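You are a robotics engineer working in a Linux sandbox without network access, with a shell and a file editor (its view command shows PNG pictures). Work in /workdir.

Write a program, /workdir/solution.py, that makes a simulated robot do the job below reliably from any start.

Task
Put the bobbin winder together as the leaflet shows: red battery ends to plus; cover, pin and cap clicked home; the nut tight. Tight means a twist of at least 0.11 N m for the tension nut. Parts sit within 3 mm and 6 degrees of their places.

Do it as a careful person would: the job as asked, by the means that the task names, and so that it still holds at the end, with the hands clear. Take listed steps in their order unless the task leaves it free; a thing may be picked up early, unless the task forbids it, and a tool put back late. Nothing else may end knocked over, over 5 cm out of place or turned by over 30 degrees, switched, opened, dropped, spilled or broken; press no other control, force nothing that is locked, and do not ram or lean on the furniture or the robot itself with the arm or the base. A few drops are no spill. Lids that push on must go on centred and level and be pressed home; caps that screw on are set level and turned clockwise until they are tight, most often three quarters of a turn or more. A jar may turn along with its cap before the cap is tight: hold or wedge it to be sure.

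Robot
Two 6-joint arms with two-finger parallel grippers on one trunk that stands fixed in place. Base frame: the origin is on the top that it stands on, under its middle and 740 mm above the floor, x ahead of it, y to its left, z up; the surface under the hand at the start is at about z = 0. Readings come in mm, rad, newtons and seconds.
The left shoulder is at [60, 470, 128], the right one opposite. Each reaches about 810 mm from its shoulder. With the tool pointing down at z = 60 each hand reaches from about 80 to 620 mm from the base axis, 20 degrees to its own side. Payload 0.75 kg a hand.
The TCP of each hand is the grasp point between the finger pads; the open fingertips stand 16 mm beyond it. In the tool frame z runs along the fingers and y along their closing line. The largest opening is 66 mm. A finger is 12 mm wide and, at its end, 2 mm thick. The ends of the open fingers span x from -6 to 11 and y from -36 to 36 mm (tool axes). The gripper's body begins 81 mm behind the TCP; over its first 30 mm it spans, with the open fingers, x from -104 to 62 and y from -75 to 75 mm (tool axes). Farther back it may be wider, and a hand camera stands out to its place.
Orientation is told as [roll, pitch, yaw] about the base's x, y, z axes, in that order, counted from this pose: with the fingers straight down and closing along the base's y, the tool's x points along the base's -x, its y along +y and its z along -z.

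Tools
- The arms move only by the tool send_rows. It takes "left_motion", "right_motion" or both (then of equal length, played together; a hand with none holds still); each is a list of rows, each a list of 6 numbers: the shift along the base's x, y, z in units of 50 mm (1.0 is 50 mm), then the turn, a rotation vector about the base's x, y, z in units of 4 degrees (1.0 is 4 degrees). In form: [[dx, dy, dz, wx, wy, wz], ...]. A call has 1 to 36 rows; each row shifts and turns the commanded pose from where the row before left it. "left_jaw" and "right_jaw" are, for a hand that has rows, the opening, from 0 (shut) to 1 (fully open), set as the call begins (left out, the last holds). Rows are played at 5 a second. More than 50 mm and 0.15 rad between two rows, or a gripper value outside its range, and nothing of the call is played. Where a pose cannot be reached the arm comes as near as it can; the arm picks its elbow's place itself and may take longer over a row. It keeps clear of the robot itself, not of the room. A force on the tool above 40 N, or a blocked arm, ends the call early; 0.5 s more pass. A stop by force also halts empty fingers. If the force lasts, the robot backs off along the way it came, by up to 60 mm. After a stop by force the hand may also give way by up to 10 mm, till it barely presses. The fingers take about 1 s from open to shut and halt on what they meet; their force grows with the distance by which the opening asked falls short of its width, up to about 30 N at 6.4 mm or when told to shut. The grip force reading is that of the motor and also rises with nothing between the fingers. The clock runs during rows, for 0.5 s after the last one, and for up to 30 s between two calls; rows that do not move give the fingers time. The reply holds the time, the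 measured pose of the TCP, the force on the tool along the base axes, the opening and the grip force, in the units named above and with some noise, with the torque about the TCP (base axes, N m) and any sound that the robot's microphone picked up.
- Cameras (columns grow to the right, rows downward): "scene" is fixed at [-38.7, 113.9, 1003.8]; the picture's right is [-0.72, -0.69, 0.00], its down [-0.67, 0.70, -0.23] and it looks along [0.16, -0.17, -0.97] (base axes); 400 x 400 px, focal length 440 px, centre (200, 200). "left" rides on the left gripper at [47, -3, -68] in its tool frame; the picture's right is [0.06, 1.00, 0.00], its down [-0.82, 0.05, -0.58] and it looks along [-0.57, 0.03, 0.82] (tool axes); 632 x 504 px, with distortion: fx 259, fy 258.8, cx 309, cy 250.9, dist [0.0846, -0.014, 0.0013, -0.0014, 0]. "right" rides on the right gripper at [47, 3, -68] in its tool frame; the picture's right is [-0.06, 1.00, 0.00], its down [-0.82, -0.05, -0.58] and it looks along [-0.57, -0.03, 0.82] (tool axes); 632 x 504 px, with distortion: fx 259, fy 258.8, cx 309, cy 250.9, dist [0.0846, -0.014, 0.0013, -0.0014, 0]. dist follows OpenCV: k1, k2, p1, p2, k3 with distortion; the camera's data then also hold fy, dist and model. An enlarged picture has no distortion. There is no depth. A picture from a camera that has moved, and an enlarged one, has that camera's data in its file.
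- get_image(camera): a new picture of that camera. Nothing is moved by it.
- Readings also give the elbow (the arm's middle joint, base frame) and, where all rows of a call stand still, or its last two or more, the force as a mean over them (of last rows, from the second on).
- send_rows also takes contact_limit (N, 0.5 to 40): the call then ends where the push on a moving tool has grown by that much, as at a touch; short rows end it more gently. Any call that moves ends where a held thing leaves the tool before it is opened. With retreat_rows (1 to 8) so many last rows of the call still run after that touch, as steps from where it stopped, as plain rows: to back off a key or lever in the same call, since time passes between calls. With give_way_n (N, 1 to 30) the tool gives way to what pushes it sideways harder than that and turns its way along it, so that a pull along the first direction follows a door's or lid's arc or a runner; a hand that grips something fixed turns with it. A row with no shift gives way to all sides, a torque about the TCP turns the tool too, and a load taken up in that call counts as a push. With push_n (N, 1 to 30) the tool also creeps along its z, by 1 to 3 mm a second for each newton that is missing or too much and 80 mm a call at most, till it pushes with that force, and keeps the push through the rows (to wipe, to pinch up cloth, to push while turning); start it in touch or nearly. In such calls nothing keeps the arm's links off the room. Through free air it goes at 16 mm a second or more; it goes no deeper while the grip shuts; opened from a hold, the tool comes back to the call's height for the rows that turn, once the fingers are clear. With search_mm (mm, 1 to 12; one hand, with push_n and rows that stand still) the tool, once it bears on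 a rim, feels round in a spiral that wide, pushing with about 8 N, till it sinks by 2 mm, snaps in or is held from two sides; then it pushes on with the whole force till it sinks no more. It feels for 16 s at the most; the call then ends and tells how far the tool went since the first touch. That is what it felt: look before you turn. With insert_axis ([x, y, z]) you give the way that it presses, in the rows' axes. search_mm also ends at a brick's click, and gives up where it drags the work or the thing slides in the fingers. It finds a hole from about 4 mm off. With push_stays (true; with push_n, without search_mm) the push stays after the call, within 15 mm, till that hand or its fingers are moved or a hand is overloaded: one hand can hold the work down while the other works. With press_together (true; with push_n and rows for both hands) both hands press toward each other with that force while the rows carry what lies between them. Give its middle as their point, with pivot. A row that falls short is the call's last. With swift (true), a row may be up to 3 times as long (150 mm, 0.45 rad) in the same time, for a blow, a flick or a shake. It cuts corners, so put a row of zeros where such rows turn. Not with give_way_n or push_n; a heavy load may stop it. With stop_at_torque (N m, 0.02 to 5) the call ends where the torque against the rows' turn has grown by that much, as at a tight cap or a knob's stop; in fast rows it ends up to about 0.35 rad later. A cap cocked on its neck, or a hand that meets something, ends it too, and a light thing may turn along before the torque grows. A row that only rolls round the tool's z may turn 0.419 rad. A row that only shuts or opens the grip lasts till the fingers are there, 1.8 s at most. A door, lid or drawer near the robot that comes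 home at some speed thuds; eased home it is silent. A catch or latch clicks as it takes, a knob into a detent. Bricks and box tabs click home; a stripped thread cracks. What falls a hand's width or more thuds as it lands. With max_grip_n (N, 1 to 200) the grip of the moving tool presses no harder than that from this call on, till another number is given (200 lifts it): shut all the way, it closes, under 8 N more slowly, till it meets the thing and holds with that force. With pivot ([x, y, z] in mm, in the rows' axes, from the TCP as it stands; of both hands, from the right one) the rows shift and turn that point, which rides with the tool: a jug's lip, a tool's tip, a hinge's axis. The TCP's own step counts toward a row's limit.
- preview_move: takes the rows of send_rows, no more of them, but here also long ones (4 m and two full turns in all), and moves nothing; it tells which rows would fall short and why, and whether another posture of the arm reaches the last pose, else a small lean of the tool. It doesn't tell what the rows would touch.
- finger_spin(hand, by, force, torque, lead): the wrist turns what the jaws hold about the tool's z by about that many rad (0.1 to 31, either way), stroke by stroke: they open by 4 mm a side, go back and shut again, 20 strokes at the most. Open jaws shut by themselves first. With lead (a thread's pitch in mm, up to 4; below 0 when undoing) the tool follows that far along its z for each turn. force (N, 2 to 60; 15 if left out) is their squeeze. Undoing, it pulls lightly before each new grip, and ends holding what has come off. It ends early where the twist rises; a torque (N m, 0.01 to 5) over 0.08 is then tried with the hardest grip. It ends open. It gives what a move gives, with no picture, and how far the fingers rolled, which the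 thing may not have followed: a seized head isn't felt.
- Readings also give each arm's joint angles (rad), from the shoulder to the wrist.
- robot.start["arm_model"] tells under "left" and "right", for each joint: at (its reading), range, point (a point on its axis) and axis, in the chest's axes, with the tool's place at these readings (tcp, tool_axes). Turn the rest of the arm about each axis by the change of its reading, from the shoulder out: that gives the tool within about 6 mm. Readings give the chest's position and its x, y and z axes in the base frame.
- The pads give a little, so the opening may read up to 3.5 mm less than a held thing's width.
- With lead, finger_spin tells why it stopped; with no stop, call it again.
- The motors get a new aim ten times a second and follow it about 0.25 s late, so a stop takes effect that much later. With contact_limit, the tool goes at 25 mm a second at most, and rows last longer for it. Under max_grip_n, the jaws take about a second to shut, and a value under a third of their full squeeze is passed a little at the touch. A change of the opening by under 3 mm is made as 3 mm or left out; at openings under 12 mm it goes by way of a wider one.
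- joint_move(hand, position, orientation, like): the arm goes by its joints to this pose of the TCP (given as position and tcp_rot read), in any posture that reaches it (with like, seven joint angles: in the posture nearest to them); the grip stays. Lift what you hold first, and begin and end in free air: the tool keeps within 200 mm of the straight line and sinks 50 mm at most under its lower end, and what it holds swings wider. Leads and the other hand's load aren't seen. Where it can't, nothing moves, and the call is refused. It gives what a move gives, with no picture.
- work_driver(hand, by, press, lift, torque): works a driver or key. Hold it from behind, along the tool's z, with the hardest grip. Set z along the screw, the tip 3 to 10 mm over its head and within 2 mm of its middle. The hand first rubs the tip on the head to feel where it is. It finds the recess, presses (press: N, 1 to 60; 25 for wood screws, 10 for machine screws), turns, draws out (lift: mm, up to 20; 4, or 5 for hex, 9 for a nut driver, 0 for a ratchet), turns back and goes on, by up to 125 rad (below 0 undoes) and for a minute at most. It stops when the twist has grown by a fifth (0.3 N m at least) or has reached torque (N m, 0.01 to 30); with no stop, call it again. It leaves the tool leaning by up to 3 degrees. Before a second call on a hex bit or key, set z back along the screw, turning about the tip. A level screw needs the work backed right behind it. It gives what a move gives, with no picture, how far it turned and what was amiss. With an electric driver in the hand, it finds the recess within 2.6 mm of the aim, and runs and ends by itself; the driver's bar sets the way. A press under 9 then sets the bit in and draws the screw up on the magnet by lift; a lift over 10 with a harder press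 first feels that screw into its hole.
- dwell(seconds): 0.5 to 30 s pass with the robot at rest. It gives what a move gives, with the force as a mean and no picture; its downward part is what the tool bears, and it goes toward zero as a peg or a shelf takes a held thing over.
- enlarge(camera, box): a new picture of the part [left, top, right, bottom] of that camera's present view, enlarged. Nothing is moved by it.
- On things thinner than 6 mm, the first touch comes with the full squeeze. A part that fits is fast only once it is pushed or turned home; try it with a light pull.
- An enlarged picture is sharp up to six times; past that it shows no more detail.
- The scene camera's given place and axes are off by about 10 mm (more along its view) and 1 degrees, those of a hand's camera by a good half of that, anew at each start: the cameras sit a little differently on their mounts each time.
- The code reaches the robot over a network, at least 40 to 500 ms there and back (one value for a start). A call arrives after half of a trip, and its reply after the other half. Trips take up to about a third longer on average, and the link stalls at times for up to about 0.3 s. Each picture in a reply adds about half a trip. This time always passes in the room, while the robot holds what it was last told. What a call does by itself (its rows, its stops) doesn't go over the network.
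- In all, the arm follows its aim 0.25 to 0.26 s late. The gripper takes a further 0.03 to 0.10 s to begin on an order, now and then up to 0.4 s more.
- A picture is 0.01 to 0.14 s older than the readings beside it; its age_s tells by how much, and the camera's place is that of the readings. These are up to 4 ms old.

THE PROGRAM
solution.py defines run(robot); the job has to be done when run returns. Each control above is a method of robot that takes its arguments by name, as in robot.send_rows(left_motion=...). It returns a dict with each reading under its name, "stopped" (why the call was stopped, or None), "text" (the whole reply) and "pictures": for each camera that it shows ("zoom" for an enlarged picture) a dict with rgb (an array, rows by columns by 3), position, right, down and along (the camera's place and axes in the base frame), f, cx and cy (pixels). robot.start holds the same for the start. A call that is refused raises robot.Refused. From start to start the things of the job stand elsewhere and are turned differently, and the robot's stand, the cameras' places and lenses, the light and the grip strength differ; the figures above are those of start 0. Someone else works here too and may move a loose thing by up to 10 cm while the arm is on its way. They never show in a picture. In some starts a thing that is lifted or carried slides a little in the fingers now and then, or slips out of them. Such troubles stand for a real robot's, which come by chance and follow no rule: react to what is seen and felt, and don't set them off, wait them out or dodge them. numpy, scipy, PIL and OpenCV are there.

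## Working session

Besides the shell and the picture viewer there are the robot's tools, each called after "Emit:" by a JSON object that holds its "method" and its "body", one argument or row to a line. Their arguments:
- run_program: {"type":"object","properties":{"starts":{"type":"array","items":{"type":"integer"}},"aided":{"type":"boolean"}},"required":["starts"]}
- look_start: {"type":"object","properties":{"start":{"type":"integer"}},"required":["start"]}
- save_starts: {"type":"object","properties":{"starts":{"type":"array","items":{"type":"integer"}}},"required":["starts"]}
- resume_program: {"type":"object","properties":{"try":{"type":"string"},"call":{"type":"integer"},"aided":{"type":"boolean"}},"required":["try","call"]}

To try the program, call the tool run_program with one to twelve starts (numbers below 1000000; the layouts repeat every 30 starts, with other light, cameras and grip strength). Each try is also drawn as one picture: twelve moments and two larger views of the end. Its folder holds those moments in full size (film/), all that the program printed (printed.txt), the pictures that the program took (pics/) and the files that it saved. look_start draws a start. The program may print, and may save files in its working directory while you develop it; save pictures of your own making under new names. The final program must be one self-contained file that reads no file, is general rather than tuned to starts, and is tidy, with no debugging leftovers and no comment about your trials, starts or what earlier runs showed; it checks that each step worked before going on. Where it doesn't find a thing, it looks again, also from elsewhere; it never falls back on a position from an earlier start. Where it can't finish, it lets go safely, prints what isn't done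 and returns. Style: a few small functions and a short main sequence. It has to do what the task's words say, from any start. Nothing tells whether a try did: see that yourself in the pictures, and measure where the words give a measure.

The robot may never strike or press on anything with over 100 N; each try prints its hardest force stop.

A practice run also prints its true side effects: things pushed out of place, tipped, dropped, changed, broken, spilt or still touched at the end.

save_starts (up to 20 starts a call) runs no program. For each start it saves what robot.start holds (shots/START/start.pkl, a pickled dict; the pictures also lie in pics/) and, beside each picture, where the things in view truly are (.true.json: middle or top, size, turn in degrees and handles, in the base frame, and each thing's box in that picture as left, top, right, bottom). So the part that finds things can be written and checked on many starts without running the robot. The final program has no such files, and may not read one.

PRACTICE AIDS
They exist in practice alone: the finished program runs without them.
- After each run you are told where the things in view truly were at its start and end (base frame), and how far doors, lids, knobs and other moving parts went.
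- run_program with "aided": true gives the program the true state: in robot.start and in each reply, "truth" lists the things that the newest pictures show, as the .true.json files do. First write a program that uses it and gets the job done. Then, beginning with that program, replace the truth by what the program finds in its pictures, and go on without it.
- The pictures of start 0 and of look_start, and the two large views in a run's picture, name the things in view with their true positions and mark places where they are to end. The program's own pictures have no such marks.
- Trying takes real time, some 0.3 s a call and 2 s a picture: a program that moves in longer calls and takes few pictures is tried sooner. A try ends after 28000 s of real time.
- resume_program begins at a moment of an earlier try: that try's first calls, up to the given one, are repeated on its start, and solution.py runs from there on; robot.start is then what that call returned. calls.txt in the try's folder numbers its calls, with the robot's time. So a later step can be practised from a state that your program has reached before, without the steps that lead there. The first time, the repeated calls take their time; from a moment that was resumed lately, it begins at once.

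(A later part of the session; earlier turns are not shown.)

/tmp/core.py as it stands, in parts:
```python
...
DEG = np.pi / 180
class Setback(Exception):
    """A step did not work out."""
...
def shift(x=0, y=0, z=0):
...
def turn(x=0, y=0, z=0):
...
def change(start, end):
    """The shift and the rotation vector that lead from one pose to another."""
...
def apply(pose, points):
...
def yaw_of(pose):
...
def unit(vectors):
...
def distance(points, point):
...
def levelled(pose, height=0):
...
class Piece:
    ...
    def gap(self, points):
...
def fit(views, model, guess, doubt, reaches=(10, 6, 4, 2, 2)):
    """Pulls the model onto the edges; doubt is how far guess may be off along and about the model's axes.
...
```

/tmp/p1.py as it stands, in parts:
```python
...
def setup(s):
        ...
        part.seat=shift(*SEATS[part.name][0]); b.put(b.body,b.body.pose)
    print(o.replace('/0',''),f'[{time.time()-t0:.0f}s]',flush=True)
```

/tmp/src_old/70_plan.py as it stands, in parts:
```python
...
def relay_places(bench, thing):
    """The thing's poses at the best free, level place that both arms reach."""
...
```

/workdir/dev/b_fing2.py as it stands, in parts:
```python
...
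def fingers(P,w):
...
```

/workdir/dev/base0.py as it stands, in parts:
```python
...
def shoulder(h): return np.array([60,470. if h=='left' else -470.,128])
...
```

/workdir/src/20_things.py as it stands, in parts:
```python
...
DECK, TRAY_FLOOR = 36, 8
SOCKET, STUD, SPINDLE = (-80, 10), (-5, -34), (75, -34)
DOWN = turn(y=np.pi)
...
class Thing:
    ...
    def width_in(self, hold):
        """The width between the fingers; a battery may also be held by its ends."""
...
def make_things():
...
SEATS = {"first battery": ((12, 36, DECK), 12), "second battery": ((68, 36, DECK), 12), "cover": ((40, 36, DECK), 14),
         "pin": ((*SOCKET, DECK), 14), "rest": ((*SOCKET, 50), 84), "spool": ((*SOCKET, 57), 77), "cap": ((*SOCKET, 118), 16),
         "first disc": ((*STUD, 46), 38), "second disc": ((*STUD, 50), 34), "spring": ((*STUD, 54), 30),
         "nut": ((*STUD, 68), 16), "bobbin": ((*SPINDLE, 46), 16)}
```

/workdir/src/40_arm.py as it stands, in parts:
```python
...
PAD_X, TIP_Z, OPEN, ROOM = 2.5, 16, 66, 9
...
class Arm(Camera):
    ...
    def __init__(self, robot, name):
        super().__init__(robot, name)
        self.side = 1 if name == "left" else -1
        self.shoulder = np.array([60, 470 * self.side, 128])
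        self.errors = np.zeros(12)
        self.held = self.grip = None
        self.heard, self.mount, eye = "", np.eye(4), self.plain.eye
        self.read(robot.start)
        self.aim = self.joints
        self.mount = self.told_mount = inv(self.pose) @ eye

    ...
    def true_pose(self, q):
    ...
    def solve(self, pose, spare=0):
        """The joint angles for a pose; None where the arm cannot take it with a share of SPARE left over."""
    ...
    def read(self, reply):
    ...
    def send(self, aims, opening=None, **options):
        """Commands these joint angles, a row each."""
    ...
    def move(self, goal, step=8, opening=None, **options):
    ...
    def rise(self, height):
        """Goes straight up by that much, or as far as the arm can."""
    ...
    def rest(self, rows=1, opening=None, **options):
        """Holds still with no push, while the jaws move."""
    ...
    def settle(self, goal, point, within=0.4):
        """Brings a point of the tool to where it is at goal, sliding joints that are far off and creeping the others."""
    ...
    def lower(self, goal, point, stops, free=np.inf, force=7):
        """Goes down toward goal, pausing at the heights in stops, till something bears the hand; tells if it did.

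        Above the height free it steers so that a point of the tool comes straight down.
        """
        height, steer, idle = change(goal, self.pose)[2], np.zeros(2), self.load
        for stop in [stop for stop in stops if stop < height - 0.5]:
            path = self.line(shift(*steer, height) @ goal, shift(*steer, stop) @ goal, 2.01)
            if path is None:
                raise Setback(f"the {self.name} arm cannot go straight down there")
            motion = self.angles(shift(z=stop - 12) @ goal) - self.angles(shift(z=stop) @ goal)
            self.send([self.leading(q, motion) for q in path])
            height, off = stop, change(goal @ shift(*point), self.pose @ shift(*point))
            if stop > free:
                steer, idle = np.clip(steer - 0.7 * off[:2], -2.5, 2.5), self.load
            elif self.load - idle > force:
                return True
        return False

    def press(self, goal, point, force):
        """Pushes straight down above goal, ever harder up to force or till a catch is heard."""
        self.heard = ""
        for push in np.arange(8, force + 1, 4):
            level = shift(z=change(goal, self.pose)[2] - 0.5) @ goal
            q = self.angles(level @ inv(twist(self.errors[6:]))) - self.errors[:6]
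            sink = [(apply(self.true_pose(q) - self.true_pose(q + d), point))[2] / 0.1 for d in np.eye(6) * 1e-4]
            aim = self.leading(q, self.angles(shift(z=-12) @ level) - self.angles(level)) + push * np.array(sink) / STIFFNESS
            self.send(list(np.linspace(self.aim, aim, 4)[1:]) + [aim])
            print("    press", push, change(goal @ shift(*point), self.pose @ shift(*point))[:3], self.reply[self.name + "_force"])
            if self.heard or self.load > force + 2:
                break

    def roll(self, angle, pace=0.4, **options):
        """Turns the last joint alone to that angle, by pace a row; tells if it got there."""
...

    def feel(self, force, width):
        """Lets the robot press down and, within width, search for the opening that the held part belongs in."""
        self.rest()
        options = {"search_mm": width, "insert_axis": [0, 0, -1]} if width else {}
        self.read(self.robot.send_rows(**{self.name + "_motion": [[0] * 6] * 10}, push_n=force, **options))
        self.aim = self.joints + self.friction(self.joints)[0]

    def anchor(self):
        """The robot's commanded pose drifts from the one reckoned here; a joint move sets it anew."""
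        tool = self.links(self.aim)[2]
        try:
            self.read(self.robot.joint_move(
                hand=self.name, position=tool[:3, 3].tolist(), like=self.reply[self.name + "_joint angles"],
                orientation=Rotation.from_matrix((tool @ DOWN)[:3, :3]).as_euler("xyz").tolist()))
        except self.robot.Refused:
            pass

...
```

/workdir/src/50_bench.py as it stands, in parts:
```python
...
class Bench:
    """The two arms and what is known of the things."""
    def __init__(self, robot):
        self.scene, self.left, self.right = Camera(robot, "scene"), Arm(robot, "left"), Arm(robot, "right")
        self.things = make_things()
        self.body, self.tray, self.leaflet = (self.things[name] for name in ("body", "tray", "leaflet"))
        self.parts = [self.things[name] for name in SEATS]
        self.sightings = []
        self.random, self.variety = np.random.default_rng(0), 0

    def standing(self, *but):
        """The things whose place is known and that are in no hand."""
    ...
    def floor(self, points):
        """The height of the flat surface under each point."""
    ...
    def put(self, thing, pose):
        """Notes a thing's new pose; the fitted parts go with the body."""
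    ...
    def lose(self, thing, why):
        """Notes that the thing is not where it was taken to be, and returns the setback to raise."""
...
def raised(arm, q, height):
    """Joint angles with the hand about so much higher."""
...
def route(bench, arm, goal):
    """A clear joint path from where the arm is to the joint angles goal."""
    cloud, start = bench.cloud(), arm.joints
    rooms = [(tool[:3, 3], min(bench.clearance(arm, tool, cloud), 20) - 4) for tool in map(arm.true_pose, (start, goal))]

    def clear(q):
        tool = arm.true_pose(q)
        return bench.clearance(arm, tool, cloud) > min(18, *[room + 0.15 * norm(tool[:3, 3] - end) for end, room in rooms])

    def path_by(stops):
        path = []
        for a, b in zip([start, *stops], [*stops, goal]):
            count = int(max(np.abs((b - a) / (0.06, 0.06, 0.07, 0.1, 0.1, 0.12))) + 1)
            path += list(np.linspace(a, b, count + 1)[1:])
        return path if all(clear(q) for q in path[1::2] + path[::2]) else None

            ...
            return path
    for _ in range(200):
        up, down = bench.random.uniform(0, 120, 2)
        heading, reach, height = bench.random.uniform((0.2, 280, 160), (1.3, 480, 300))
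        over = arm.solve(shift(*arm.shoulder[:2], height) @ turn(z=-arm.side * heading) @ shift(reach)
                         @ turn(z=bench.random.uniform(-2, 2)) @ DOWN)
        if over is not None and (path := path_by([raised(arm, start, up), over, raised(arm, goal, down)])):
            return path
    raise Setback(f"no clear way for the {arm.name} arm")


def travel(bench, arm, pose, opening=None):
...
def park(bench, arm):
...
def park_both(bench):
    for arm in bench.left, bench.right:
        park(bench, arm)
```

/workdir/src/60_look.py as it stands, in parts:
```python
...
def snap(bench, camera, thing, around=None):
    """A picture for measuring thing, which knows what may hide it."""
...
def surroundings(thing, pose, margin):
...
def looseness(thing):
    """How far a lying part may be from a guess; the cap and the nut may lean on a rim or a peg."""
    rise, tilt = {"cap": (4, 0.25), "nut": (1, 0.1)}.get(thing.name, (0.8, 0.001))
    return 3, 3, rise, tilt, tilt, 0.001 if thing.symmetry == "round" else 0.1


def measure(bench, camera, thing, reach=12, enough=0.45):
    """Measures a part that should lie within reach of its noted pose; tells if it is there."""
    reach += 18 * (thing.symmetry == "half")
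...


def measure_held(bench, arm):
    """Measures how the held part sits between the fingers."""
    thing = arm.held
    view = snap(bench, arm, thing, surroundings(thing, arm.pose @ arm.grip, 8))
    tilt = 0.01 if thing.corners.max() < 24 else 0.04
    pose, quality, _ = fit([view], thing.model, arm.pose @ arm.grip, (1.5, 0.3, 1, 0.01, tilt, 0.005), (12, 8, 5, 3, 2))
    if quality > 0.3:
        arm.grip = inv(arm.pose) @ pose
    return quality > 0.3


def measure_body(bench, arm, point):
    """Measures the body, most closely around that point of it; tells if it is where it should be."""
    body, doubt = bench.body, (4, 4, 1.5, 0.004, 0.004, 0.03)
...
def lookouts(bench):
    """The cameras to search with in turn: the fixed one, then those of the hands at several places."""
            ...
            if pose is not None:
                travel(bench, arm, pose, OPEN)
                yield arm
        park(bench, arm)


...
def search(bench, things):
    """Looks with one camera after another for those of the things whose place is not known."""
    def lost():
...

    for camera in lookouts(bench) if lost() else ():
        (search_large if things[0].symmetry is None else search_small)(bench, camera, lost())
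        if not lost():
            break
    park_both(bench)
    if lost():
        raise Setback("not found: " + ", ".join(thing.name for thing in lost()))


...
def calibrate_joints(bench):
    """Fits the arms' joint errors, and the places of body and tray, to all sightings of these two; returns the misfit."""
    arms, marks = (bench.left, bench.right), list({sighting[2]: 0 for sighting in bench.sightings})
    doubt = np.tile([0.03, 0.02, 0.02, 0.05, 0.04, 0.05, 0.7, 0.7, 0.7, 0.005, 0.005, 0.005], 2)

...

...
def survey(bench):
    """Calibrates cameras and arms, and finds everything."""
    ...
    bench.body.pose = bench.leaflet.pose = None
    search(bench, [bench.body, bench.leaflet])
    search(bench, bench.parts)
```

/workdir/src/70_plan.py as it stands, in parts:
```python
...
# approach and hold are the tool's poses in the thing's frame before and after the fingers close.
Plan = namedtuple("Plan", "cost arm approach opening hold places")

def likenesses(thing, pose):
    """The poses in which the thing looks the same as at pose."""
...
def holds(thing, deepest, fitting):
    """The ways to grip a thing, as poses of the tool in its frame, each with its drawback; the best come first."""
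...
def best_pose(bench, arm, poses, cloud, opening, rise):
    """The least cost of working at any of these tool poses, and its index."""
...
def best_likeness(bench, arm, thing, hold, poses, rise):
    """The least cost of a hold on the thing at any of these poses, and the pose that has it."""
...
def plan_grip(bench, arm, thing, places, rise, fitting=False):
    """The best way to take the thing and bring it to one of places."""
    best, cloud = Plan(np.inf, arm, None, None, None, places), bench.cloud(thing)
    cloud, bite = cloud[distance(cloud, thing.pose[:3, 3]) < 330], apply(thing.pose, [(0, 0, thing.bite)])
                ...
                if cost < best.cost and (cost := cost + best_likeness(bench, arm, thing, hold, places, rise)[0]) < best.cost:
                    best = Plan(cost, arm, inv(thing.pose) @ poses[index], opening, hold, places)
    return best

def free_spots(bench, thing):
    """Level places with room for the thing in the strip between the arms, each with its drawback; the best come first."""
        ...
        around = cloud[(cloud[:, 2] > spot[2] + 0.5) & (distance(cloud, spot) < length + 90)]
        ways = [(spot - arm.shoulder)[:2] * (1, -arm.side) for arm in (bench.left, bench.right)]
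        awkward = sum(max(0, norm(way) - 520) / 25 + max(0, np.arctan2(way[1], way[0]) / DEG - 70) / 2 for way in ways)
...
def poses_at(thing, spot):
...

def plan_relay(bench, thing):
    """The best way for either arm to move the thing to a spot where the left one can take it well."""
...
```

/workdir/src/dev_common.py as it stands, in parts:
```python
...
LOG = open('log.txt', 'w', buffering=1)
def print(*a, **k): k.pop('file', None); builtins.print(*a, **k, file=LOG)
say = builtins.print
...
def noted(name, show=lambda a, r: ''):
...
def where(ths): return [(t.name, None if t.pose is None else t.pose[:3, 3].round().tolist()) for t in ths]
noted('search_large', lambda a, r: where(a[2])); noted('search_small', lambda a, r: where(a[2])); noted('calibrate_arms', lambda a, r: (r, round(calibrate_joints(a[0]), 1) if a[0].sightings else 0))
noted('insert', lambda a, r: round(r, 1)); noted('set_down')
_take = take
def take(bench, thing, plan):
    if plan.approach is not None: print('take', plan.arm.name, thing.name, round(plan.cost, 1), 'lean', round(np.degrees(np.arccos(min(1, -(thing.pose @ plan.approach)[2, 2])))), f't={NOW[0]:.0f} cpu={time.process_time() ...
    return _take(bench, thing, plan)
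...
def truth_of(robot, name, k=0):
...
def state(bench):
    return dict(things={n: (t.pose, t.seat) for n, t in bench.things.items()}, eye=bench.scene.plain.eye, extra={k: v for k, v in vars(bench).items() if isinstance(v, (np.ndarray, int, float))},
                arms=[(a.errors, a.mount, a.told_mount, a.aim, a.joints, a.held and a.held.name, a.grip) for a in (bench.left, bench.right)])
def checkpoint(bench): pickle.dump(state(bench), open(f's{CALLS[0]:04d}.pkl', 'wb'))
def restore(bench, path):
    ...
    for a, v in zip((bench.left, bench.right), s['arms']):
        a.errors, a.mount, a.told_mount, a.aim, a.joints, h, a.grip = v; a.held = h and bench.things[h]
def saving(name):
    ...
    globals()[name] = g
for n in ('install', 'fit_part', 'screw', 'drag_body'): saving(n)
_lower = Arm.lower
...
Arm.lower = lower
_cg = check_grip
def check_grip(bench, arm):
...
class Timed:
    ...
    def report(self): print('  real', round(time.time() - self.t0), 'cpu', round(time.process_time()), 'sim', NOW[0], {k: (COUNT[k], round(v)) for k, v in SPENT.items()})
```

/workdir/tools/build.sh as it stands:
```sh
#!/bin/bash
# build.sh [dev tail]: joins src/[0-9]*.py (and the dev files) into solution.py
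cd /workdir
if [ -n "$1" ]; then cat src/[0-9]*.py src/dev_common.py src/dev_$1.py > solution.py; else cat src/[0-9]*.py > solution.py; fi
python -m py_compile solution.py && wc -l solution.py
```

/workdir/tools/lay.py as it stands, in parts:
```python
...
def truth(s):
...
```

```bash
cd /workdir; cp -r src /tmp/src_v26; python - <<'E'
def sub(f,a,b,n=1):
    s=open(f).read(); assert a in s,(f,a); open(f,'w').write(s.replace(a,b) if n==0 else s.replace(a,b,n))
sub('src/20_things.py','"cap": ((*SOCKET, 118), 16)','"cap": ((*SOCKET, 113), 21)')
# arm
sub('src/40_arm.py','''        self.held = self.grip = None
''','''        self.held, self.grip, self.tries = None, None, 0
''')
sub('src/40_arm.py','''        for stop in [stop for stop in stops if stop < height - 0.5]:
            path''','''        for stop, limit in np.broadcast(stops, force):
            if stop > height - 0.5:
                continue
            path''')
sub('src/40_arm.py','elif self.load - idle > force:','elif self.load - idle > limit:')
sub('src/40_arm.py','''        self.heard = ""
        for push in np.arange(8, force + 1, 4):
''','''        for push in np.arange(8, force + 1, 4):
            if self.heard or self.load > force + 2:
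                break
''')
sub('src/40_arm.py','''self.reply[self.name + "_force"])
            if self.heard or self.load > force + 2:
                break
''','''self.reply[self.name + "_force"])
''')
s=open('src/40_arm.py').read(); a=s.index('    def feel('); b=s.index('    def anchor('); open('src/40_arm.py','w').write(s[:a]+s[b:])
# bench
sub('src/50_bench.py','''        self.things = make_things()
''','''        self.arms, self.things = (self.left, self.right), make_things()
''')
sub('src/50_bench.py','''    for _ in range(200):
        up, down = bench.random.uniform(0, 120, 2)
        heading, reach, height = bench.random.uniform((0.2, 280, 160), (1.3, 480, 300))
        over = arm.solve(shift(*arm.shoulder[:2], height) @ turn(z=-arm.side * heading) @ shift(reach)
                         @ turn(z=bench.random.uniform(-2, 2)) @ DOWN)
        if over is not None and (path := path_by([raised(arm, start, up), over, raised(arm, goal, down)])):
            return path
''','''    for _ in range(400):
        heading, reach, height, yaw = bench.random.uniform((0.2, 280, 160, -2), (1.3, 480, 300, 2))
        over = arm.solve(shift(*arm.shoulder[:2], height) @ turn(z=-arm.side * heading) @ shift(reach) @ turn(z=yaw) @ DOWN)
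        first, last = (arm.solve(shift(*bench.random.uniform((-110, -80, 20), (30, 80, 130))) @ arm.true_pose(q))
                       for q in (start, goal))
        if path := path_by([q for q in (first, over, last) if q is not None and bench.random.random() < 0.8]):
            return path
''')
sub('src/50_bench.py','''    for arm in bench.left, bench.right:
        park(bench, arm)''','''    for arm in bench.arms:
        park(bench, arm)''')
# look
sub('src/60_look.py','.get(thing.name, (0.8, 0.001))','.get(thing.name, (0.15, 0.001))')
sub('src/60_look.py','{"cap": (4, 0.25), "nut": (1, 0.1)}','{"cap": (4, 0.25), "nut": (0.3, 0.1)}')
sub('src/60_look.py','reach=12, enough=0.45','reach=12, enough=0.33')
sub('src/60_look.py','''    thing = arm.held
    view = snap(bench, arm, thing, surroundings(thing, arm.pose @ arm.grip, 8))
    tilt = 0.01 if thing.corners.max() < 24 else 0.04
    pose, quality, _ = fit([view], thing.model, arm.pose @ arm.grip, (1.5, 0.3, 1, 0.01, tilt, 0.005), (12, 8, 5, 3, 2))
    if quality > 0.3:
        arm.grip = inv(arm.pose) @ pose
    return quality > 0.3
''','''    thing = arm.held
    view = snap(bench, arm, thing, surroundings(thing, arm.pose @ arm.grip, 8))
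    guess, tilt = arm.pose @ arm.grip, 0.01 if thing.corners.max() < 24 else 0.04
    pose, quality, _ = fit([view], thing.model, guess, (1.5, 1.5, 1.5, 0.01, tilt, 0.005), (12, 8, 5, 3, 2))
    print("    loose", round(quality, 2), change(np.eye(4), inv(guess) @ pose)[:3])
    if norm(np.cross(change(guess, pose)[:3], unit(guess[:3, 3] - view.eye[:3, 3]))) < 1.5:
        pose, quality, _ = fit([view], thing.model, guess, (0.2, 0.2, 0.2, 0.01, tilt, 0.005), (8, 5, 3, 2))
    if quality > 0.3:
        arm.grip = inv(arm.pose) @ pose
    return quality > 0.3
''')
sub('src/60_look.py','''                travel(bench, arm, pose, OPEN)
                yield arm''','''                travel(bench, arm, pose, None if arm.held else OPEN)
                yield arm''')
sub('src/60_look.py','''    for camera in lookouts(bench) if lost() else ():
        (search''','''    if not lost():
        return
    for camera in lookouts(bench):
        (search''')
sub('src/60_look.py','''    arms, marks = (bench.left, bench.right), list(''','''    arms, marks = bench.arms, list(''')
sub('src/60_look.py','''    search(bench, [bench.body, bench.leaflet])
    search(bench, bench.parts)''','''    search(bench, [bench.body, bench.leaflet])''')
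# plan
s=open('src/70_plan.py').read(); a=s.index('def plan_relay(')
s=s[:a]+'''def relay_places(bench, thing):
    """Places from which the left arm can take the thing well, each with its drawback; the best come first."""
    hold = holds(thing, thing.bite, False)[0][1]
    for cost, spot in free_spots(bench, thing)[:150:3]:
        places = poses_at(thing, spot)
        if (cost := cost + 2 * best_likeness(bench, bench.left, thing, hold, places, 30)[0]) < np.inf:
            yield cost, places


def cheapest(options):
    """The best of the first few (cost, option) that can be done at all, or None."""
    feasible = itertools.islice((pair for pair in options if pair[0] < np.inf), 6)
    return min(feasible, key=lambda pair: pair[0], default=(0, None))[1]


def plan_relay(bench, thing):
    """The best way for either arm to take the thing to where the left one can take it well, or None."""
    arms = [arm for arm in bench.arms if plan_grip(bench, arm, thing, None, 0).cost < np.inf]
    plans = ((cost, plan_grip(bench, arm, thing, places, 30)) for cost, places in relay_places(bench, thing) for arm in arms)
    return cheapest((cost + plan.cost, plan) for cost, plan in plans) if arms else None


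def seats(bench, part):
    return likenesses(part, bench.body.pose @ shift(*SEATS[part.name][0]))


def plan_fit(bench, part):
    return plan_grip(bench, bench.left, part, seats(bench, part), SEATS[part.name][1] + 15, True)


def within_reach(bench, part):
    """Whether the left arm can work well at the part's seat."""
    return any(drawback + best_likeness(bench, bench.left, part, hold, seats(bench, part), SEATS[part.name][1] + 15)[0] < 9
               for drawback, hold in holds(part, part.depth, True))
'''
s=s.replace('"cost arm approach opening hold places"','"cost arm approach opening hold fitting"').replace('Plan(np.inf, arm, None, None, None, places)','Plan(np.inf, arm, None, None, None, fitting)').replace('opening, hold, places)\n    return best','opening, hold, fitting)\n    return best').replace('for arm in (bench.left, bench.right)]','for arm in bench.arms]')
open('src/70_plan.py','w').write(s)
E
cat > src/80_handle.py <<'E'


# ---------------------------------------------------------------- taking and setting down

SAFE_HEIGHT = 205
# Where to try next, along the tool's x and y, when a part lands on the rim of its seat.
PROBES = [(0, 0), (1.3, 0), (-1.3, 0), (2.6, 0), (-2.6, 0), (0, 1.2), (0, -1.2)]


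def gripped(arm):
    return -4.5 < arm.width - arm.held.width_in(inv(arm.grip)) < 2.5


def let_go(arm, rise):
    thing, arm.held = arm.held, None
    thing.pose = arm.pose @ arm.grip
    arm.rest(5, max(thing.width_in(inv(arm.grip)), arm.width) + ROOM)
    arm.rise(rise)


def take(bench, thing, plan):
    """Picks the thing up as planned."""
    cost, arm, approach, opening, hold, fitting = plan
    if cost == np.inf:
        raise Setback(f"no grip on the {thing.name}")
    park(bench, bench.left if arm is bench.right else bench.right)
    clear = thing.height - thing.bite + thing.depth + 3
    travel(bench, arm, shift(z=clear + 14) @ thing.pose @ approach, min(OPEN, opening + 16))
    if not measure(bench, arm, thing):
        raise bench.lose(thing, "is not where it was")
    goal = thing.pose @ approach
    arm.move(shift(z=clear + 9) @ goal, opening=opening)
    arm.settle(shift(z=clear + 9) @ goal, (0, 0, TIP_Z), 1.2)
    on_floor = apply(goal, [(0, 0, TIP_Z)])[0, 2] < bench.floor(goal[None, :3, 3])[0] + 1.5
    arm.lower(goal, (0, 0, TIP_Z), (clear + 1, 2, 0, -1.5, -3, -4.5)[:6 if on_floor else 3], clear, 3.5)
    arm.rest(6, 0, max_grip_n=thing.squeeze)
    miss = change(arm.pose, goal)[:3] @ arm.pose[:3, :3]
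    arm.held, arm.grip, arm.tries = thing, shift(miss[0], 0, miss[2]) @ inv(hold), 2 * fitting
    if not gripped(arm):
        let_go(arm, clear + 15)
        raise bench.lose(thing, "was not caught")
    arm.rise(70 if thing.name == "pin" else 30)


def carry(bench, arm, places, rise):
    """Brings the held part to rise above the best of places and measures it in the hand; returns that place."""
    cost, place = best_likeness(bench, arm, arm.held, inv(arm.grip), places, rise)
    if cost == np.inf:
        raise Setback(f"the {arm.held.name} cannot be brought there as it is held")
    hovers = [shift(z=rise + extra) @ place @ inv(arm.grip) for extra in (25, 12, 0)]
    travel(bench, arm, next(pose for pose in hovers if arm.solve(pose, 0.5) is not None))
    if not (gripped(arm) and measure_held(bench, arm)) and arm.tries:
        raise Setback(f"the {arm.held.name} sits badly in the hand")
    return place


def insert(arm, place, lead, force):
    """Lowers the held part into place past the rim, lead higher; returns how far above place it comes to rest."""
    tip, tool = arm.grip[:3, 3], place @ inv(arm.grip)
    stops = np.r_[lead + 4, lead + 0.5, lead - 1.5, lead - 3, lead - 4.5, np.arange(lead - 8, 3, -7), 1, -1.5, -4, -7]
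    for probe in PROBES:
        goal = shift(*apply(turn(z=yaw_of(tool)), (*probe, 0))) @ tool
        arm.move(shift(z=lead + 11) @ goal, 4)
        arm.settle(shift(z=lead + 11) @ goal, tip)
        arm.lower(goal, tip, stops, lead + 3, np.where(stops > lead - 5, force, 7))
        if (height := change(goal, arm.pose)[2]) < lead - 3.5:
            return height
        arm.rise(8)
    raise Setback(f"the {arm.held.name} does not go in")


def set_down(bench, arm):
    """Sets the held part down where the left arm can take it well."""
    thing = arm.held
    places = cheapest((cost + best_likeness(bench, arm, thing, inv(arm.grip), places, 30)[0], places)
                      for cost, places in relay_places(bench, thing))
    if not places:
        raise Setback(f"no room to set the {thing.name} down")
    place = carry(bench, arm, places, 15)
    arm.move(shift(z=20) @ place @ inv(arm.grip))
    arm.lower(place @ inv(arm.grip), arm.grip[:3, 3], (12, 4, *np.arange(1, -8, -1.5)), 3, 4)
    let_go(arm, thing.height + 20)
    thing.pose = levelled(thing.pose, place[2, 3])


def stand_in_spool(bench, arm):
    """The pin cannot stand by itself, so it is put down in the spool."""
    pin, spool = arm.held, bench.things["spool"]
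    place = inv(spool.pose) @ carry(bench, arm, likenesses(pin, spool.pose), 72)
    arm.move(shift(z=72) @ spool.pose @ place @ inv(arm.grip))
    if not measure(bench, arm, spool):
        raise bench.lose(spool, "is not where it was")
    if insert(arm, spool.pose @ place, spool.height, 5) > 20:
        raise Setback("the pin is stuck in the spool")
    let_go(arm, 40)
    pin.pose = spool.pose


def take_for_relay(bench, thing):
    """Picks the thing up to bring it nearer, or else a part that keeps the fingers from it."""
    if thing.name == "pin":
        spool = bench.things["spool"]
        plan = min((plan_grip(bench, arm, thing, likenesses(thing, spool.pose), 72) for arm in bench.arms), key=lambda p: p.cost)
        ready = max(plan_fit(bench, spool).cost, plan.cost) < 6 + 2 * bench.variety
        return take(bench, thing, plan) if ready else take_for_relay(bench, spool)
    if plan := plan_relay(bench, thing):
        return take(bench, thing, plan)
    loose = [part for part in bench.standing(thing) if part in bench.parts and part.seat is None and part.name != "pin"]
    for other in sorted(loose, key=lambda part: distance(apply(part.pose, part.cloud), thing.pose[:3, 3]).min())[:3]:
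        pose, other.pose = other.pose, None
        helps, other.pose = plan_relay(bench, thing), pose
        if helps and (plan := plan_relay(bench, other)):
            return take(bench, other, plan)
    raise Setback(f"no way to move the {thing.name}")


# ---------------------------------------------------------------- fitting

def screw(bench, arm, place):
    """Runs the held nut down stroke by stroke and tightens it."""
    nut = arm.held
    for stroke in range(12):
        done = not arm.roll(2.9, stop_at_torque=0.08)
        print("   stroke", arm.joints[5], change(place, arm.pose @ arm.grip)[:3], arm.torque, arm.reply["left_force"], arm.width)
        if done:
            break
        arm.send([arm.aim] * 4, nut.width + 7)
        arm.roll(-2.9)
        print("   back", arm.joints[5], change(place, arm.pose @ arm.grip)[:3], arm.torque, arm.reply["left_force"], arm.width)
        arm.send([arm.aim] * 5, 0)
    arm.rest(4, nut.width + 7)
    arm.roll(min(arm.aim[5], 0))
    arm.rest(5, 0, max_grip_n=200)
    for k in range(40):
        arm.roll(arm.aim[5] + 0.04)
        arm.send([arm.aim] * 2)
        print("   tighten", np.array([arm.aim[5], arm.joints[5]]), arm.torque, arm.reply["left_wrist_torque"], arm.width, arm.reply["left_grip_force"])
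        if arm.torque > 0.2:
            break


def click_home(arm, place):
    """Presses the held part till it clicks; where the fingers slide on it, their tips press on its top."""
    part, grip = arm.held, arm.grip
    arm.rest(5, 0, max_grip_n=200)
    arm.press(place @ inv(grip), grip[:3, 3], 28)
    if not arm.heard and part.name != "cap":
        let_go(arm, part.height - part.bite + part.depth + 20)
        top = apply(place, (0, 0, part.height)) - apply(arm.pose, (PAD_X, 0, TIP_Z))
        goal = shift(*top) @ arm.pose
        arm.move(shift(z=14) @ goal, opening=0)
        arm.settle(shift(z=14) @ goal, (PAD_X, 0, TIP_Z))
        arm.lower(goal, (PAD_X, 0, TIP_Z), (9, 6, 3, 0, -3), 8)
        arm.press(goal, (PAD_X, 0, TIP_Z), 32)
        arm.rise(20)
    if not arm.heard:
        raise Setback(f"the {part.name} did not click")


def fit_part(bench, arm):
    """Brings the held part to its seat, lowers it there and fastens it."""
    part, body = arm.held, bench.body
    point, lead = SEATS[part.name]
    try:
        seat = inv(body.pose) @ carry(bench, arm, seats(bench, part), lead + 15)
    finally:
        arm.tries -= 1
    arm.move(shift(z=lead + 16) @ body.pose @ seat @ inv(arm.grip))
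    if not measure_body(bench, arm, point):
        raise bench.lose(body, "is not where it was")
    place, arm.heard = body.pose @ seat, ""
    height = insert(arm, place, lead, 7 if point[2] == DECK else 3.5)
    if not -3.5 < height < {"pin": 11, "cover": 9, "cap": 5, "nut": 9}.get(part.name, 3.5):
        raise Setback(f"the {part.name} came to rest {height:.0f} mm above its seat")
    try:
        if part.name in ("cover", "pin", "cap"):
            click_home(arm, place)
        if part.name == "nut":
            screw(bench, arm, place)
    finally:
        if arm.held:
            let_go(arm, lead + 25)
    part.pose = place
    if not measure(bench, arm, part, 4, 0.2):
        raise bench.lose(part, "is not in its seat")
    print("   seat off", (inv(place) @ part.pose)[:3, 3])
    part.seat, part.pose = seat, place


def drag_body(bench, arm):
    """Pulls the body by its stud toward the middle of the arm's reach."""
    body, cloud = bench.body, bench.cloud(bench.body, *[part for part in bench.parts if part.seat is not None])
    home = np.arctan2(*np.subtract((220, 300), apply(body.pose, (*STUD, 0))[1::-1]))
    ways = [turn(z=home + a)[:3, 0] for a in (0, 0.4, -0.4, 0.8, -0.8)]
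    way = max(ways, key=lambda way: min(20, body.model[0].gap(apply(inv(shift(*40 * way) @ body.pose), cloud)).min()))
    bite = (*STUD, max([46] + [p.seat[2, 3] + p.height for p in bench.parts if p.seat is not None and SEATS[p.name][0][:2] == STUD]) + 4)
    grips = [turn(z=home) @ turn(y=lean * DEG) @ turn(z=side * np.pi / 2) @ DOWN @ shift(-PAD_X, 0, -TIP_Z)
             for lean in (0, 8, 16, 24, -12) for side in (-1, 1)]
    cost, best = best_pose(bench, arm, [shift(*apply(body.pose, bite)) @ grip for grip in grips], bench.cloud(body), 30, 60)
    if cost == np.inf:
        raise Setback("the body is out of reach")
    travel(bench, arm, shift(*apply(body.pose, (*STUD, 105))) @ grips[best], 30)
    if not measure_body(bench, arm, (*STUD, DECK)):
        raise bench.lose(body, "is not where it was")
    goal = shift(*apply(body.pose, bite)) @ grips[best]
    arm.move(shift(z=95 - bite[2]) @ goal)
    arm.lower(goal, (0, 0, TIP_Z), (87 - bite[2], 5, 0), 86 - bite[2])
    arm.rest(5, 0, max_grip_n=200)
    try:
        bench.put(body, None)
        arm.move(shift(*45 * way) @ arm.pose, 2.5)
    finally:
        arm.rest(2)
        arm.rest(5, 30)
        arm.rise(SAFE_HEIGHT - arm.pose[2, 3])
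E
cat > src/90_main.py <<'E'


# ---------------------------------------------------------------- the job

def back_off(bench):
    """Lifts the hands clear, and notes any part that has left the fingers."""
    for arm in bench.arms:
        if arm.held and arm.width < 2.5:
            thing, arm.held = arm.held, None
            thing.pose = arm.pose @ arm.grip
            print(bench.lose(thing, "has slipped out"))
        if arm.pose[2, 3] < SAFE_HEIGHT - 15:
            arm.rise(SAFE_HEIGHT - arm.pose[2, 3])


def advance(bench, part):
    """Takes the next step toward fitting the part."""
    holder = next((arm for arm in bench.arms if arm.held), None)
    search(bench, [bench.body])
    search(bench, [other for other in bench.parts if other.seat is None and not (holder and other is holder.held)])
    if holder and holder.tries:
        fit_part(bench, holder)
    elif holder:
        (stand_in_spool if holder.held.name == "pin" else set_down)(bench, holder)
    elif bench.things["nut"].seat is None and not (within_reach(bench, part) and within_reach(bench, bench.things["nut"])):
        drag_body(bench, bench.left)
    elif (plan := plan_fit(bench, part)).cost < 8 + 3 * bench.variety:
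        take(bench, part, plan)
    else:
        bench.variety += 0.5
        take_for_relay(bench, part)


def install(bench, part):
    """Works on the part till it is fitted, trying things a little differently after each setback."""
    bench.variety, shaken = 0, False
    for _ in range(24):
        try:
            if shaken:
                back_off(bench)
            advance(bench, part)
            shaken = False
        except (Setback, bench.left.robot.Refused) as setback:
            print(f"Trying again: {setback}.")
            bench.variety, shaken = bench.variety + 1, True
        if part.seat is not None:
            return
    raise Setback(f"the {part.name} could not be fitted")


def run(robot):
    bench = Bench(robot)
    try:
        survey(bench)
        for part in bench.parts:
            install(bench, part)
        print("The bobbin winder is put together.")
    except Setback as setback:
        print(f"Stopped: {setback}. Not fitted:", ", ".join(part.name for part in bench.parts if part.seat is None))
    back_off(bench)
    park_both(bench)
E
cat > /tmp/p2.py <<'E'
import sys,time; sys.path.insert(0,'/tmp')
from p1 import *
for s in map(int,sys.argv[1:]):
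    b=setup(s); o=f'{s}:'; t0=time.time()
    for part in b.parts:
        c=min(d+best_likeness(b,b.left,part,h,seats(b,part),SEATS[part.name][1]+15)[0] for d,h in holds(part,part.depth,True))
        o+=f" {part.name.replace('first ','1').replace('second ','2')[:4]} {c:.1f}"
        part.seat=shift(*SEATS[part.name][0]); b.put(b.body,b.body.pose)
    print(o,apply(b.body.pose,(*STUD,0))[:2].round(),f'[{time.time()-t0:.0f}s]',flush=True)
E
python /tmp/p2.py $(seq 0 29)
```

```text
0: 1bat 1.4 2bat 1.6 cove 1.5 pin 0.4 rest 1.0 spoo 0.6 cap 1.3 1dis 1.8 2dis 2.3 spri 1.7 nut 0.8 bobb 1.6 [213. 215.] [9s]
1: 1bat 1.4 2bat 1.4 cove 1.6 pin 0.4 rest 1.0 spoo 0.6 cap 1.3 1dis 1.8 2dis 2.3 spri 1.7 nut 0.8 bobb 1.6 [262. 150.] [9s]
2: 1bat 1.3 2bat 1.3 cove 1.5 pin 0.4 rest 1.0 spoo 0.6 cap 1.3 1dis 1.8 2dis 2.4 spri 1.6 nut 0.8 bobb 1.6 [222. 166.] [9s]
3: 1bat 1.3 2bat 1.3 cove 1.5 pin 0.4 rest 1.0 spoo 0.6 cap 1.3 1dis 3.2 2dis 3.8 spri 3.1 nut inf bobb 1.6 [124. 194.] [6s]
4: 1bat 1.4 2bat 1.4 cove 1.6 pin 1.8 rest 2.3 spoo 2.0 cap 2.7 1dis 1.8 2dis 2.3 spri 1.7 nut 0.8 bobb 1.6 [231. 102.] [9s]
5: 1bat 1.3 2bat 1.4 cove 1.5 pin 0.4 rest 1.0 spoo 0.6 cap 1.3 1dis 1.8 2dis 2.3 spri 1.6 nut 0.8 bobb 1.6 [271. 216.] [9s]
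6: 1bat 1.3 2bat 1.3 cove 1.5 pin 0.4 rest 1.0 spoo 0.6 cap 1.3 1dis 1.8 2dis 2.3 spri 1.6 nut 0.8 bobb 1.6 [193. 111.] [9s]
7: 1bat 1.3 2bat 1.3 cove 1.5 pin 0.4 rest 1.0 spoo 0.6 cap 1.3 1dis 3.2 2dis 3.8 spri 3.1 nut inf bobb 4.4 [111. 196.] [7s]
8: 1bat 1.4 2bat 1.3 cove 1.5 pin 0.4 rest 1.0 spoo 0.6 cap 1.3 1dis 1.8 2dis 2.3 spri 1.6 nut 0.8 bobb 1.6 [221. 192.] [9s]
9: 1bat 1.3 2bat 1.4 cove 1.5 pin 0.4 rest 1.0 spoo 0.6 cap 1.3 1dis 1.8 2dis 2.3 spri 1.6 nut 0.8 bobb 3.0 [129. 236.] [7s]
10: 1bat 1.4 2bat 1.4 cove 1.6 pin 0.4 rest 1.0 spoo 0.6 cap 1.3 1dis 1.8 2dis 2.4 spri 1.7 nut 0.8 bobb 1.6 [271. 138.] [9s]
11: 1bat 1.4 2bat 1.3 cove 1.5 pin 0.4 rest 1.0 spoo 0.6 cap 1.3 1dis 1.8 2dis 2.3 spri 1.6 nut 0.8 bobb 1.6 [252. 106.] [9s]
12: 1bat 1.4 2bat 1.4 cove 1.6 pin 0.4 rest 1.0 spoo 0.6 cap 1.3 1dis 1.8 2dis 2.3 spri 1.7 nut 0.8 bobb 1.6 [236. 235.] [8s]
13: 1bat 1.4 2bat 2.9 cove 1.6 pin 0.4 rest 1.0 spoo 0.6 cap 1.3 1dis 1.8 2dis 2.3 spri 1.7 nut 0.8 bobb 3.0 [188. 213.] [7s]
14: 1bat 2.3 2bat 1.9 cove inf pin 3.2 rest 3.6 spoo 3.5 cap 4.2 1dis 1.8 2dis 2.3 spri 1.6 nut 0.8 bobb 1.6 [148. 206.] [6s]
15: 1bat 1.3 2bat 1.3 cove 1.5 pin 0.4 rest 1.0 spoo 0.6 cap 1.3 1dis 3.2 2dis 3.8 spri 3.1 nut inf bobb 4.4 [109. 210.] [6s]
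16: 1bat 1.4 2bat 1.4 cove 1.6 pin 0.4 rest 1.0 spoo 0.6 cap 1.3 1dis 1.8 2dis 2.4 spri 1.7 nut 0.8 bobb 1.6 [228. 166.] [9s]
17: 1bat 1.4 2bat 1.4 cove 1.5 pin 0.4 rest 1.0 spoo 0.6 cap 1.3 1dis 1.8 2dis 2.4 spri 1.7 nut 0.8 bobb 1.6 [242. 189.] [9s]
18: 1bat 1.3 2bat 1.4 cove 1.5 pin 0.4 rest 1.0 spoo 0.6 cap 1.3 1dis 1.8 2dis 2.3 spri 1.6 nut 0.8 bobb 1.6 [197. 116.] [8s]
19: 1bat 1.3 2bat 1.3 cove 1.5 pin 0.4 rest 1.0 spoo 0.6 cap 1.3 1dis 1.8 2dis 2.4 spri 1.6 nut 0.8 bobb 1.6 [158. 148.] [8s]
20: 1bat 1.4 2bat 1.3 cove 1.5 pin 0.4 rest 1.0 spoo 0.6 cap 1.3 1dis 1.8 2dis 2.3 spri 1.6 nut 0.8 bobb 1.6 [248. 134.] [8s]
21: 1bat 1.3 2bat 1.6 cove 2.7 pin 0.4 rest 1.0 spoo 0.6 cap 1.3 1dis 1.8 2dis 2.4 spri 1.7 nut 0.8 bobb 1.6 [207. 216.] [8s]
22: 1bat 1.3 2bat 1.3 cove 1.5 pin 0.4 rest 1.0 spoo 0.6 cap 1.3 1dis 1.8 2dis 2.3 spri 1.6 nut 0.8 bobb 1.6 [152. 197.] [7s]
23: 1bat 1.4 2bat 1.4 cove 1.6 pin 0.4 rest 1.0 spoo 0.6 cap 1.3 1dis 1.8 2dis 2.4 spri 1.7 nut 0.8 bobb 1.6 [187. 238.] [8s]
24: 1bat 1.4 2bat 3.3 cove 2.8 pin 0.4 rest 1.0 spoo 0.6 cap 1.3 1dis 1.8 2dis 2.3 spri 1.7 nut 0.8 bobb 4.4 [168. 205.] [7s]
25: 1bat 1.3 2bat 1.4 cove 1.5 pin 0.4 rest 1.0 spoo 0.6 cap 1.3 1dis 1.8 2dis 2.3 spri 1.6 nut 0.8 bobb 3.0 [160. 157.] [7s]
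26: 1bat 1.3 2bat 1.3 cove 1.5 pin 0.4 rest 1.0 spoo 0.6 cap 1.3 1dis 1.8 2dis 2.3 spri 1.6 nut 0.8 bobb 1.6 [202. 163.] [8s]
27: 1bat 1.3 2bat 1.3 cove 1.5 pin 0.4 rest 1.0 spoo 0.6 cap 1.3 1dis 3.2 2dis 3.8 spri 3.1 nut inf bobb 3.1 [121. 199.] [5s]
28: 1bat 1.4 2bat 1.4 cove 1.6 pin 0.4 rest 1.0 spoo 0.6 cap 1.3 1dis 1.8 2dis 2.4 spri 1.7 nut 0.8 bobb 1.6 [248. 205.] [8s]
29: 1bat 1.7 2bat 1.3 cove 1.5 pin 1.8 rest 2.4 spoo 2.1 cap 2.8 1dis 1.8 2dis 2.3 spri 1.6 nut 0.8 bobb 1.6 [194. 133.] [7s]
```

```bash
cd /workdir; python - <<'E'
def sub(f,a,b,n=1):
    s=open(f).read(); assert a in s,(f,a); open(f,'w').write(s.replace(a,b) if n==0 else s.replace(a,b,n))
f='src/dev_common.py'
s=open(f).read(); a=s.index('_cg = check_grip'); b=s.index('SPENT =')
s=s[:a]+'''_gr = gripped
def gripped(arm):
    print('    width', arm.width, arm.held.width, arm.reply[arm.name + '_grip_force']); return _gr(arm)
_Si = Setback.__init__
def si(self, *a): _Si(self, *a); say(f'{NOW[0]:.0f}s c{CALLS[0]}', *a); print('SETBACK', *a)
Setback.__init__ = si
'''+s[b:]
s=s.replace("for n in ('install', 'fit_part', 'screw', 'drag_body'): saving(n)","for n in ('advance', 'screw'): saving(n)")
s=s.replace("a.held and a.held.name, a.grip) for a","a.held and a.held.name, a.grip, a.tries) for a").replace("a.joints, h, a.grip = v;","a.joints, h, a.grip, a.tries = v;")
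s=s.replace("noted('set_down')","noted('set_down'); noted('drag_body'); noted('install'); noted('survey')")
s=s.replace("print('take', plan.arm.name,","print('take', 'fit' if plan.fitting else 'relay', plan.arm.name,")
s=s.replace("""def print(*a, **k): k.pop('file', None); builtins.print(*a, **k, file=LOG)""","""def print(*a, **k): k.pop('file', None); builtins.print(*a, **k, file=LOG)""")
open(f,'w').write(s)
E
cat > /tmp/keys.py <<'E'
import sys; sys.path.insert(0,'/workdir/tools')
from lay import truth
print({tuple(int(x) for x in truth(s)['bobbin winder body'][0]['centre'][:2]):s for s in range(30)})
E
python /tmp/keys.py > /tmp/keys.txt; cat /tmp/keys.txt
cat > src/dev_t2.py <<E

KEYS = $(cat /tmp/keys.txt)
def run(robot):
    robot = Timed(robot); bench = Bench(robot); names = list(SEATS)
    c = truth_of(robot, 'winder body')['centre'][:2]; key = KEYS[min(KEYS, key=lambda k: norm(np.subtract(k, c)))]
    todo = {14: names[:3], 21: names[:3], 17: names[3:7], 2: names[3:7]}.get(key, names[7:])
    try:
        survey(bench)
        for name in todo:
            install(bench, bench.things[name]); robot.report()
        back_off(bench); park_both(bench)
    except Exception as e:
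        print(traceback.format_exc()); say('failed', repr(e))
E
tools/build.sh t2; python -m pyflakes solution.py 2>/dev/null | head
```

```text
{(186, 194): 0, (270, 117): 1, (256, 173): 2, (157, 205): 3, (224, 136): 4, (305, 211): 5, (227, 104): 6, (145, 189): 7, (190, 206): 8, (160, 220): 9, (253, 167): 10, (219, 117): 11, (236, 201): 12, (184, 179): 13, (115, 215): 14, (143, 203): 15, (208, 194): 16, (267, 165): 17, (231, 109): 18, (192, 147): 19, (217, 148): 20, (179, 196): 21, (186, 193): 22, (208, 211): 23, (165, 171): 24, (189, 139): 25, (236, 162): 26, (154, 189): 27, (266, 176): 28, (162, 147): 29}
1591 solution.py
```

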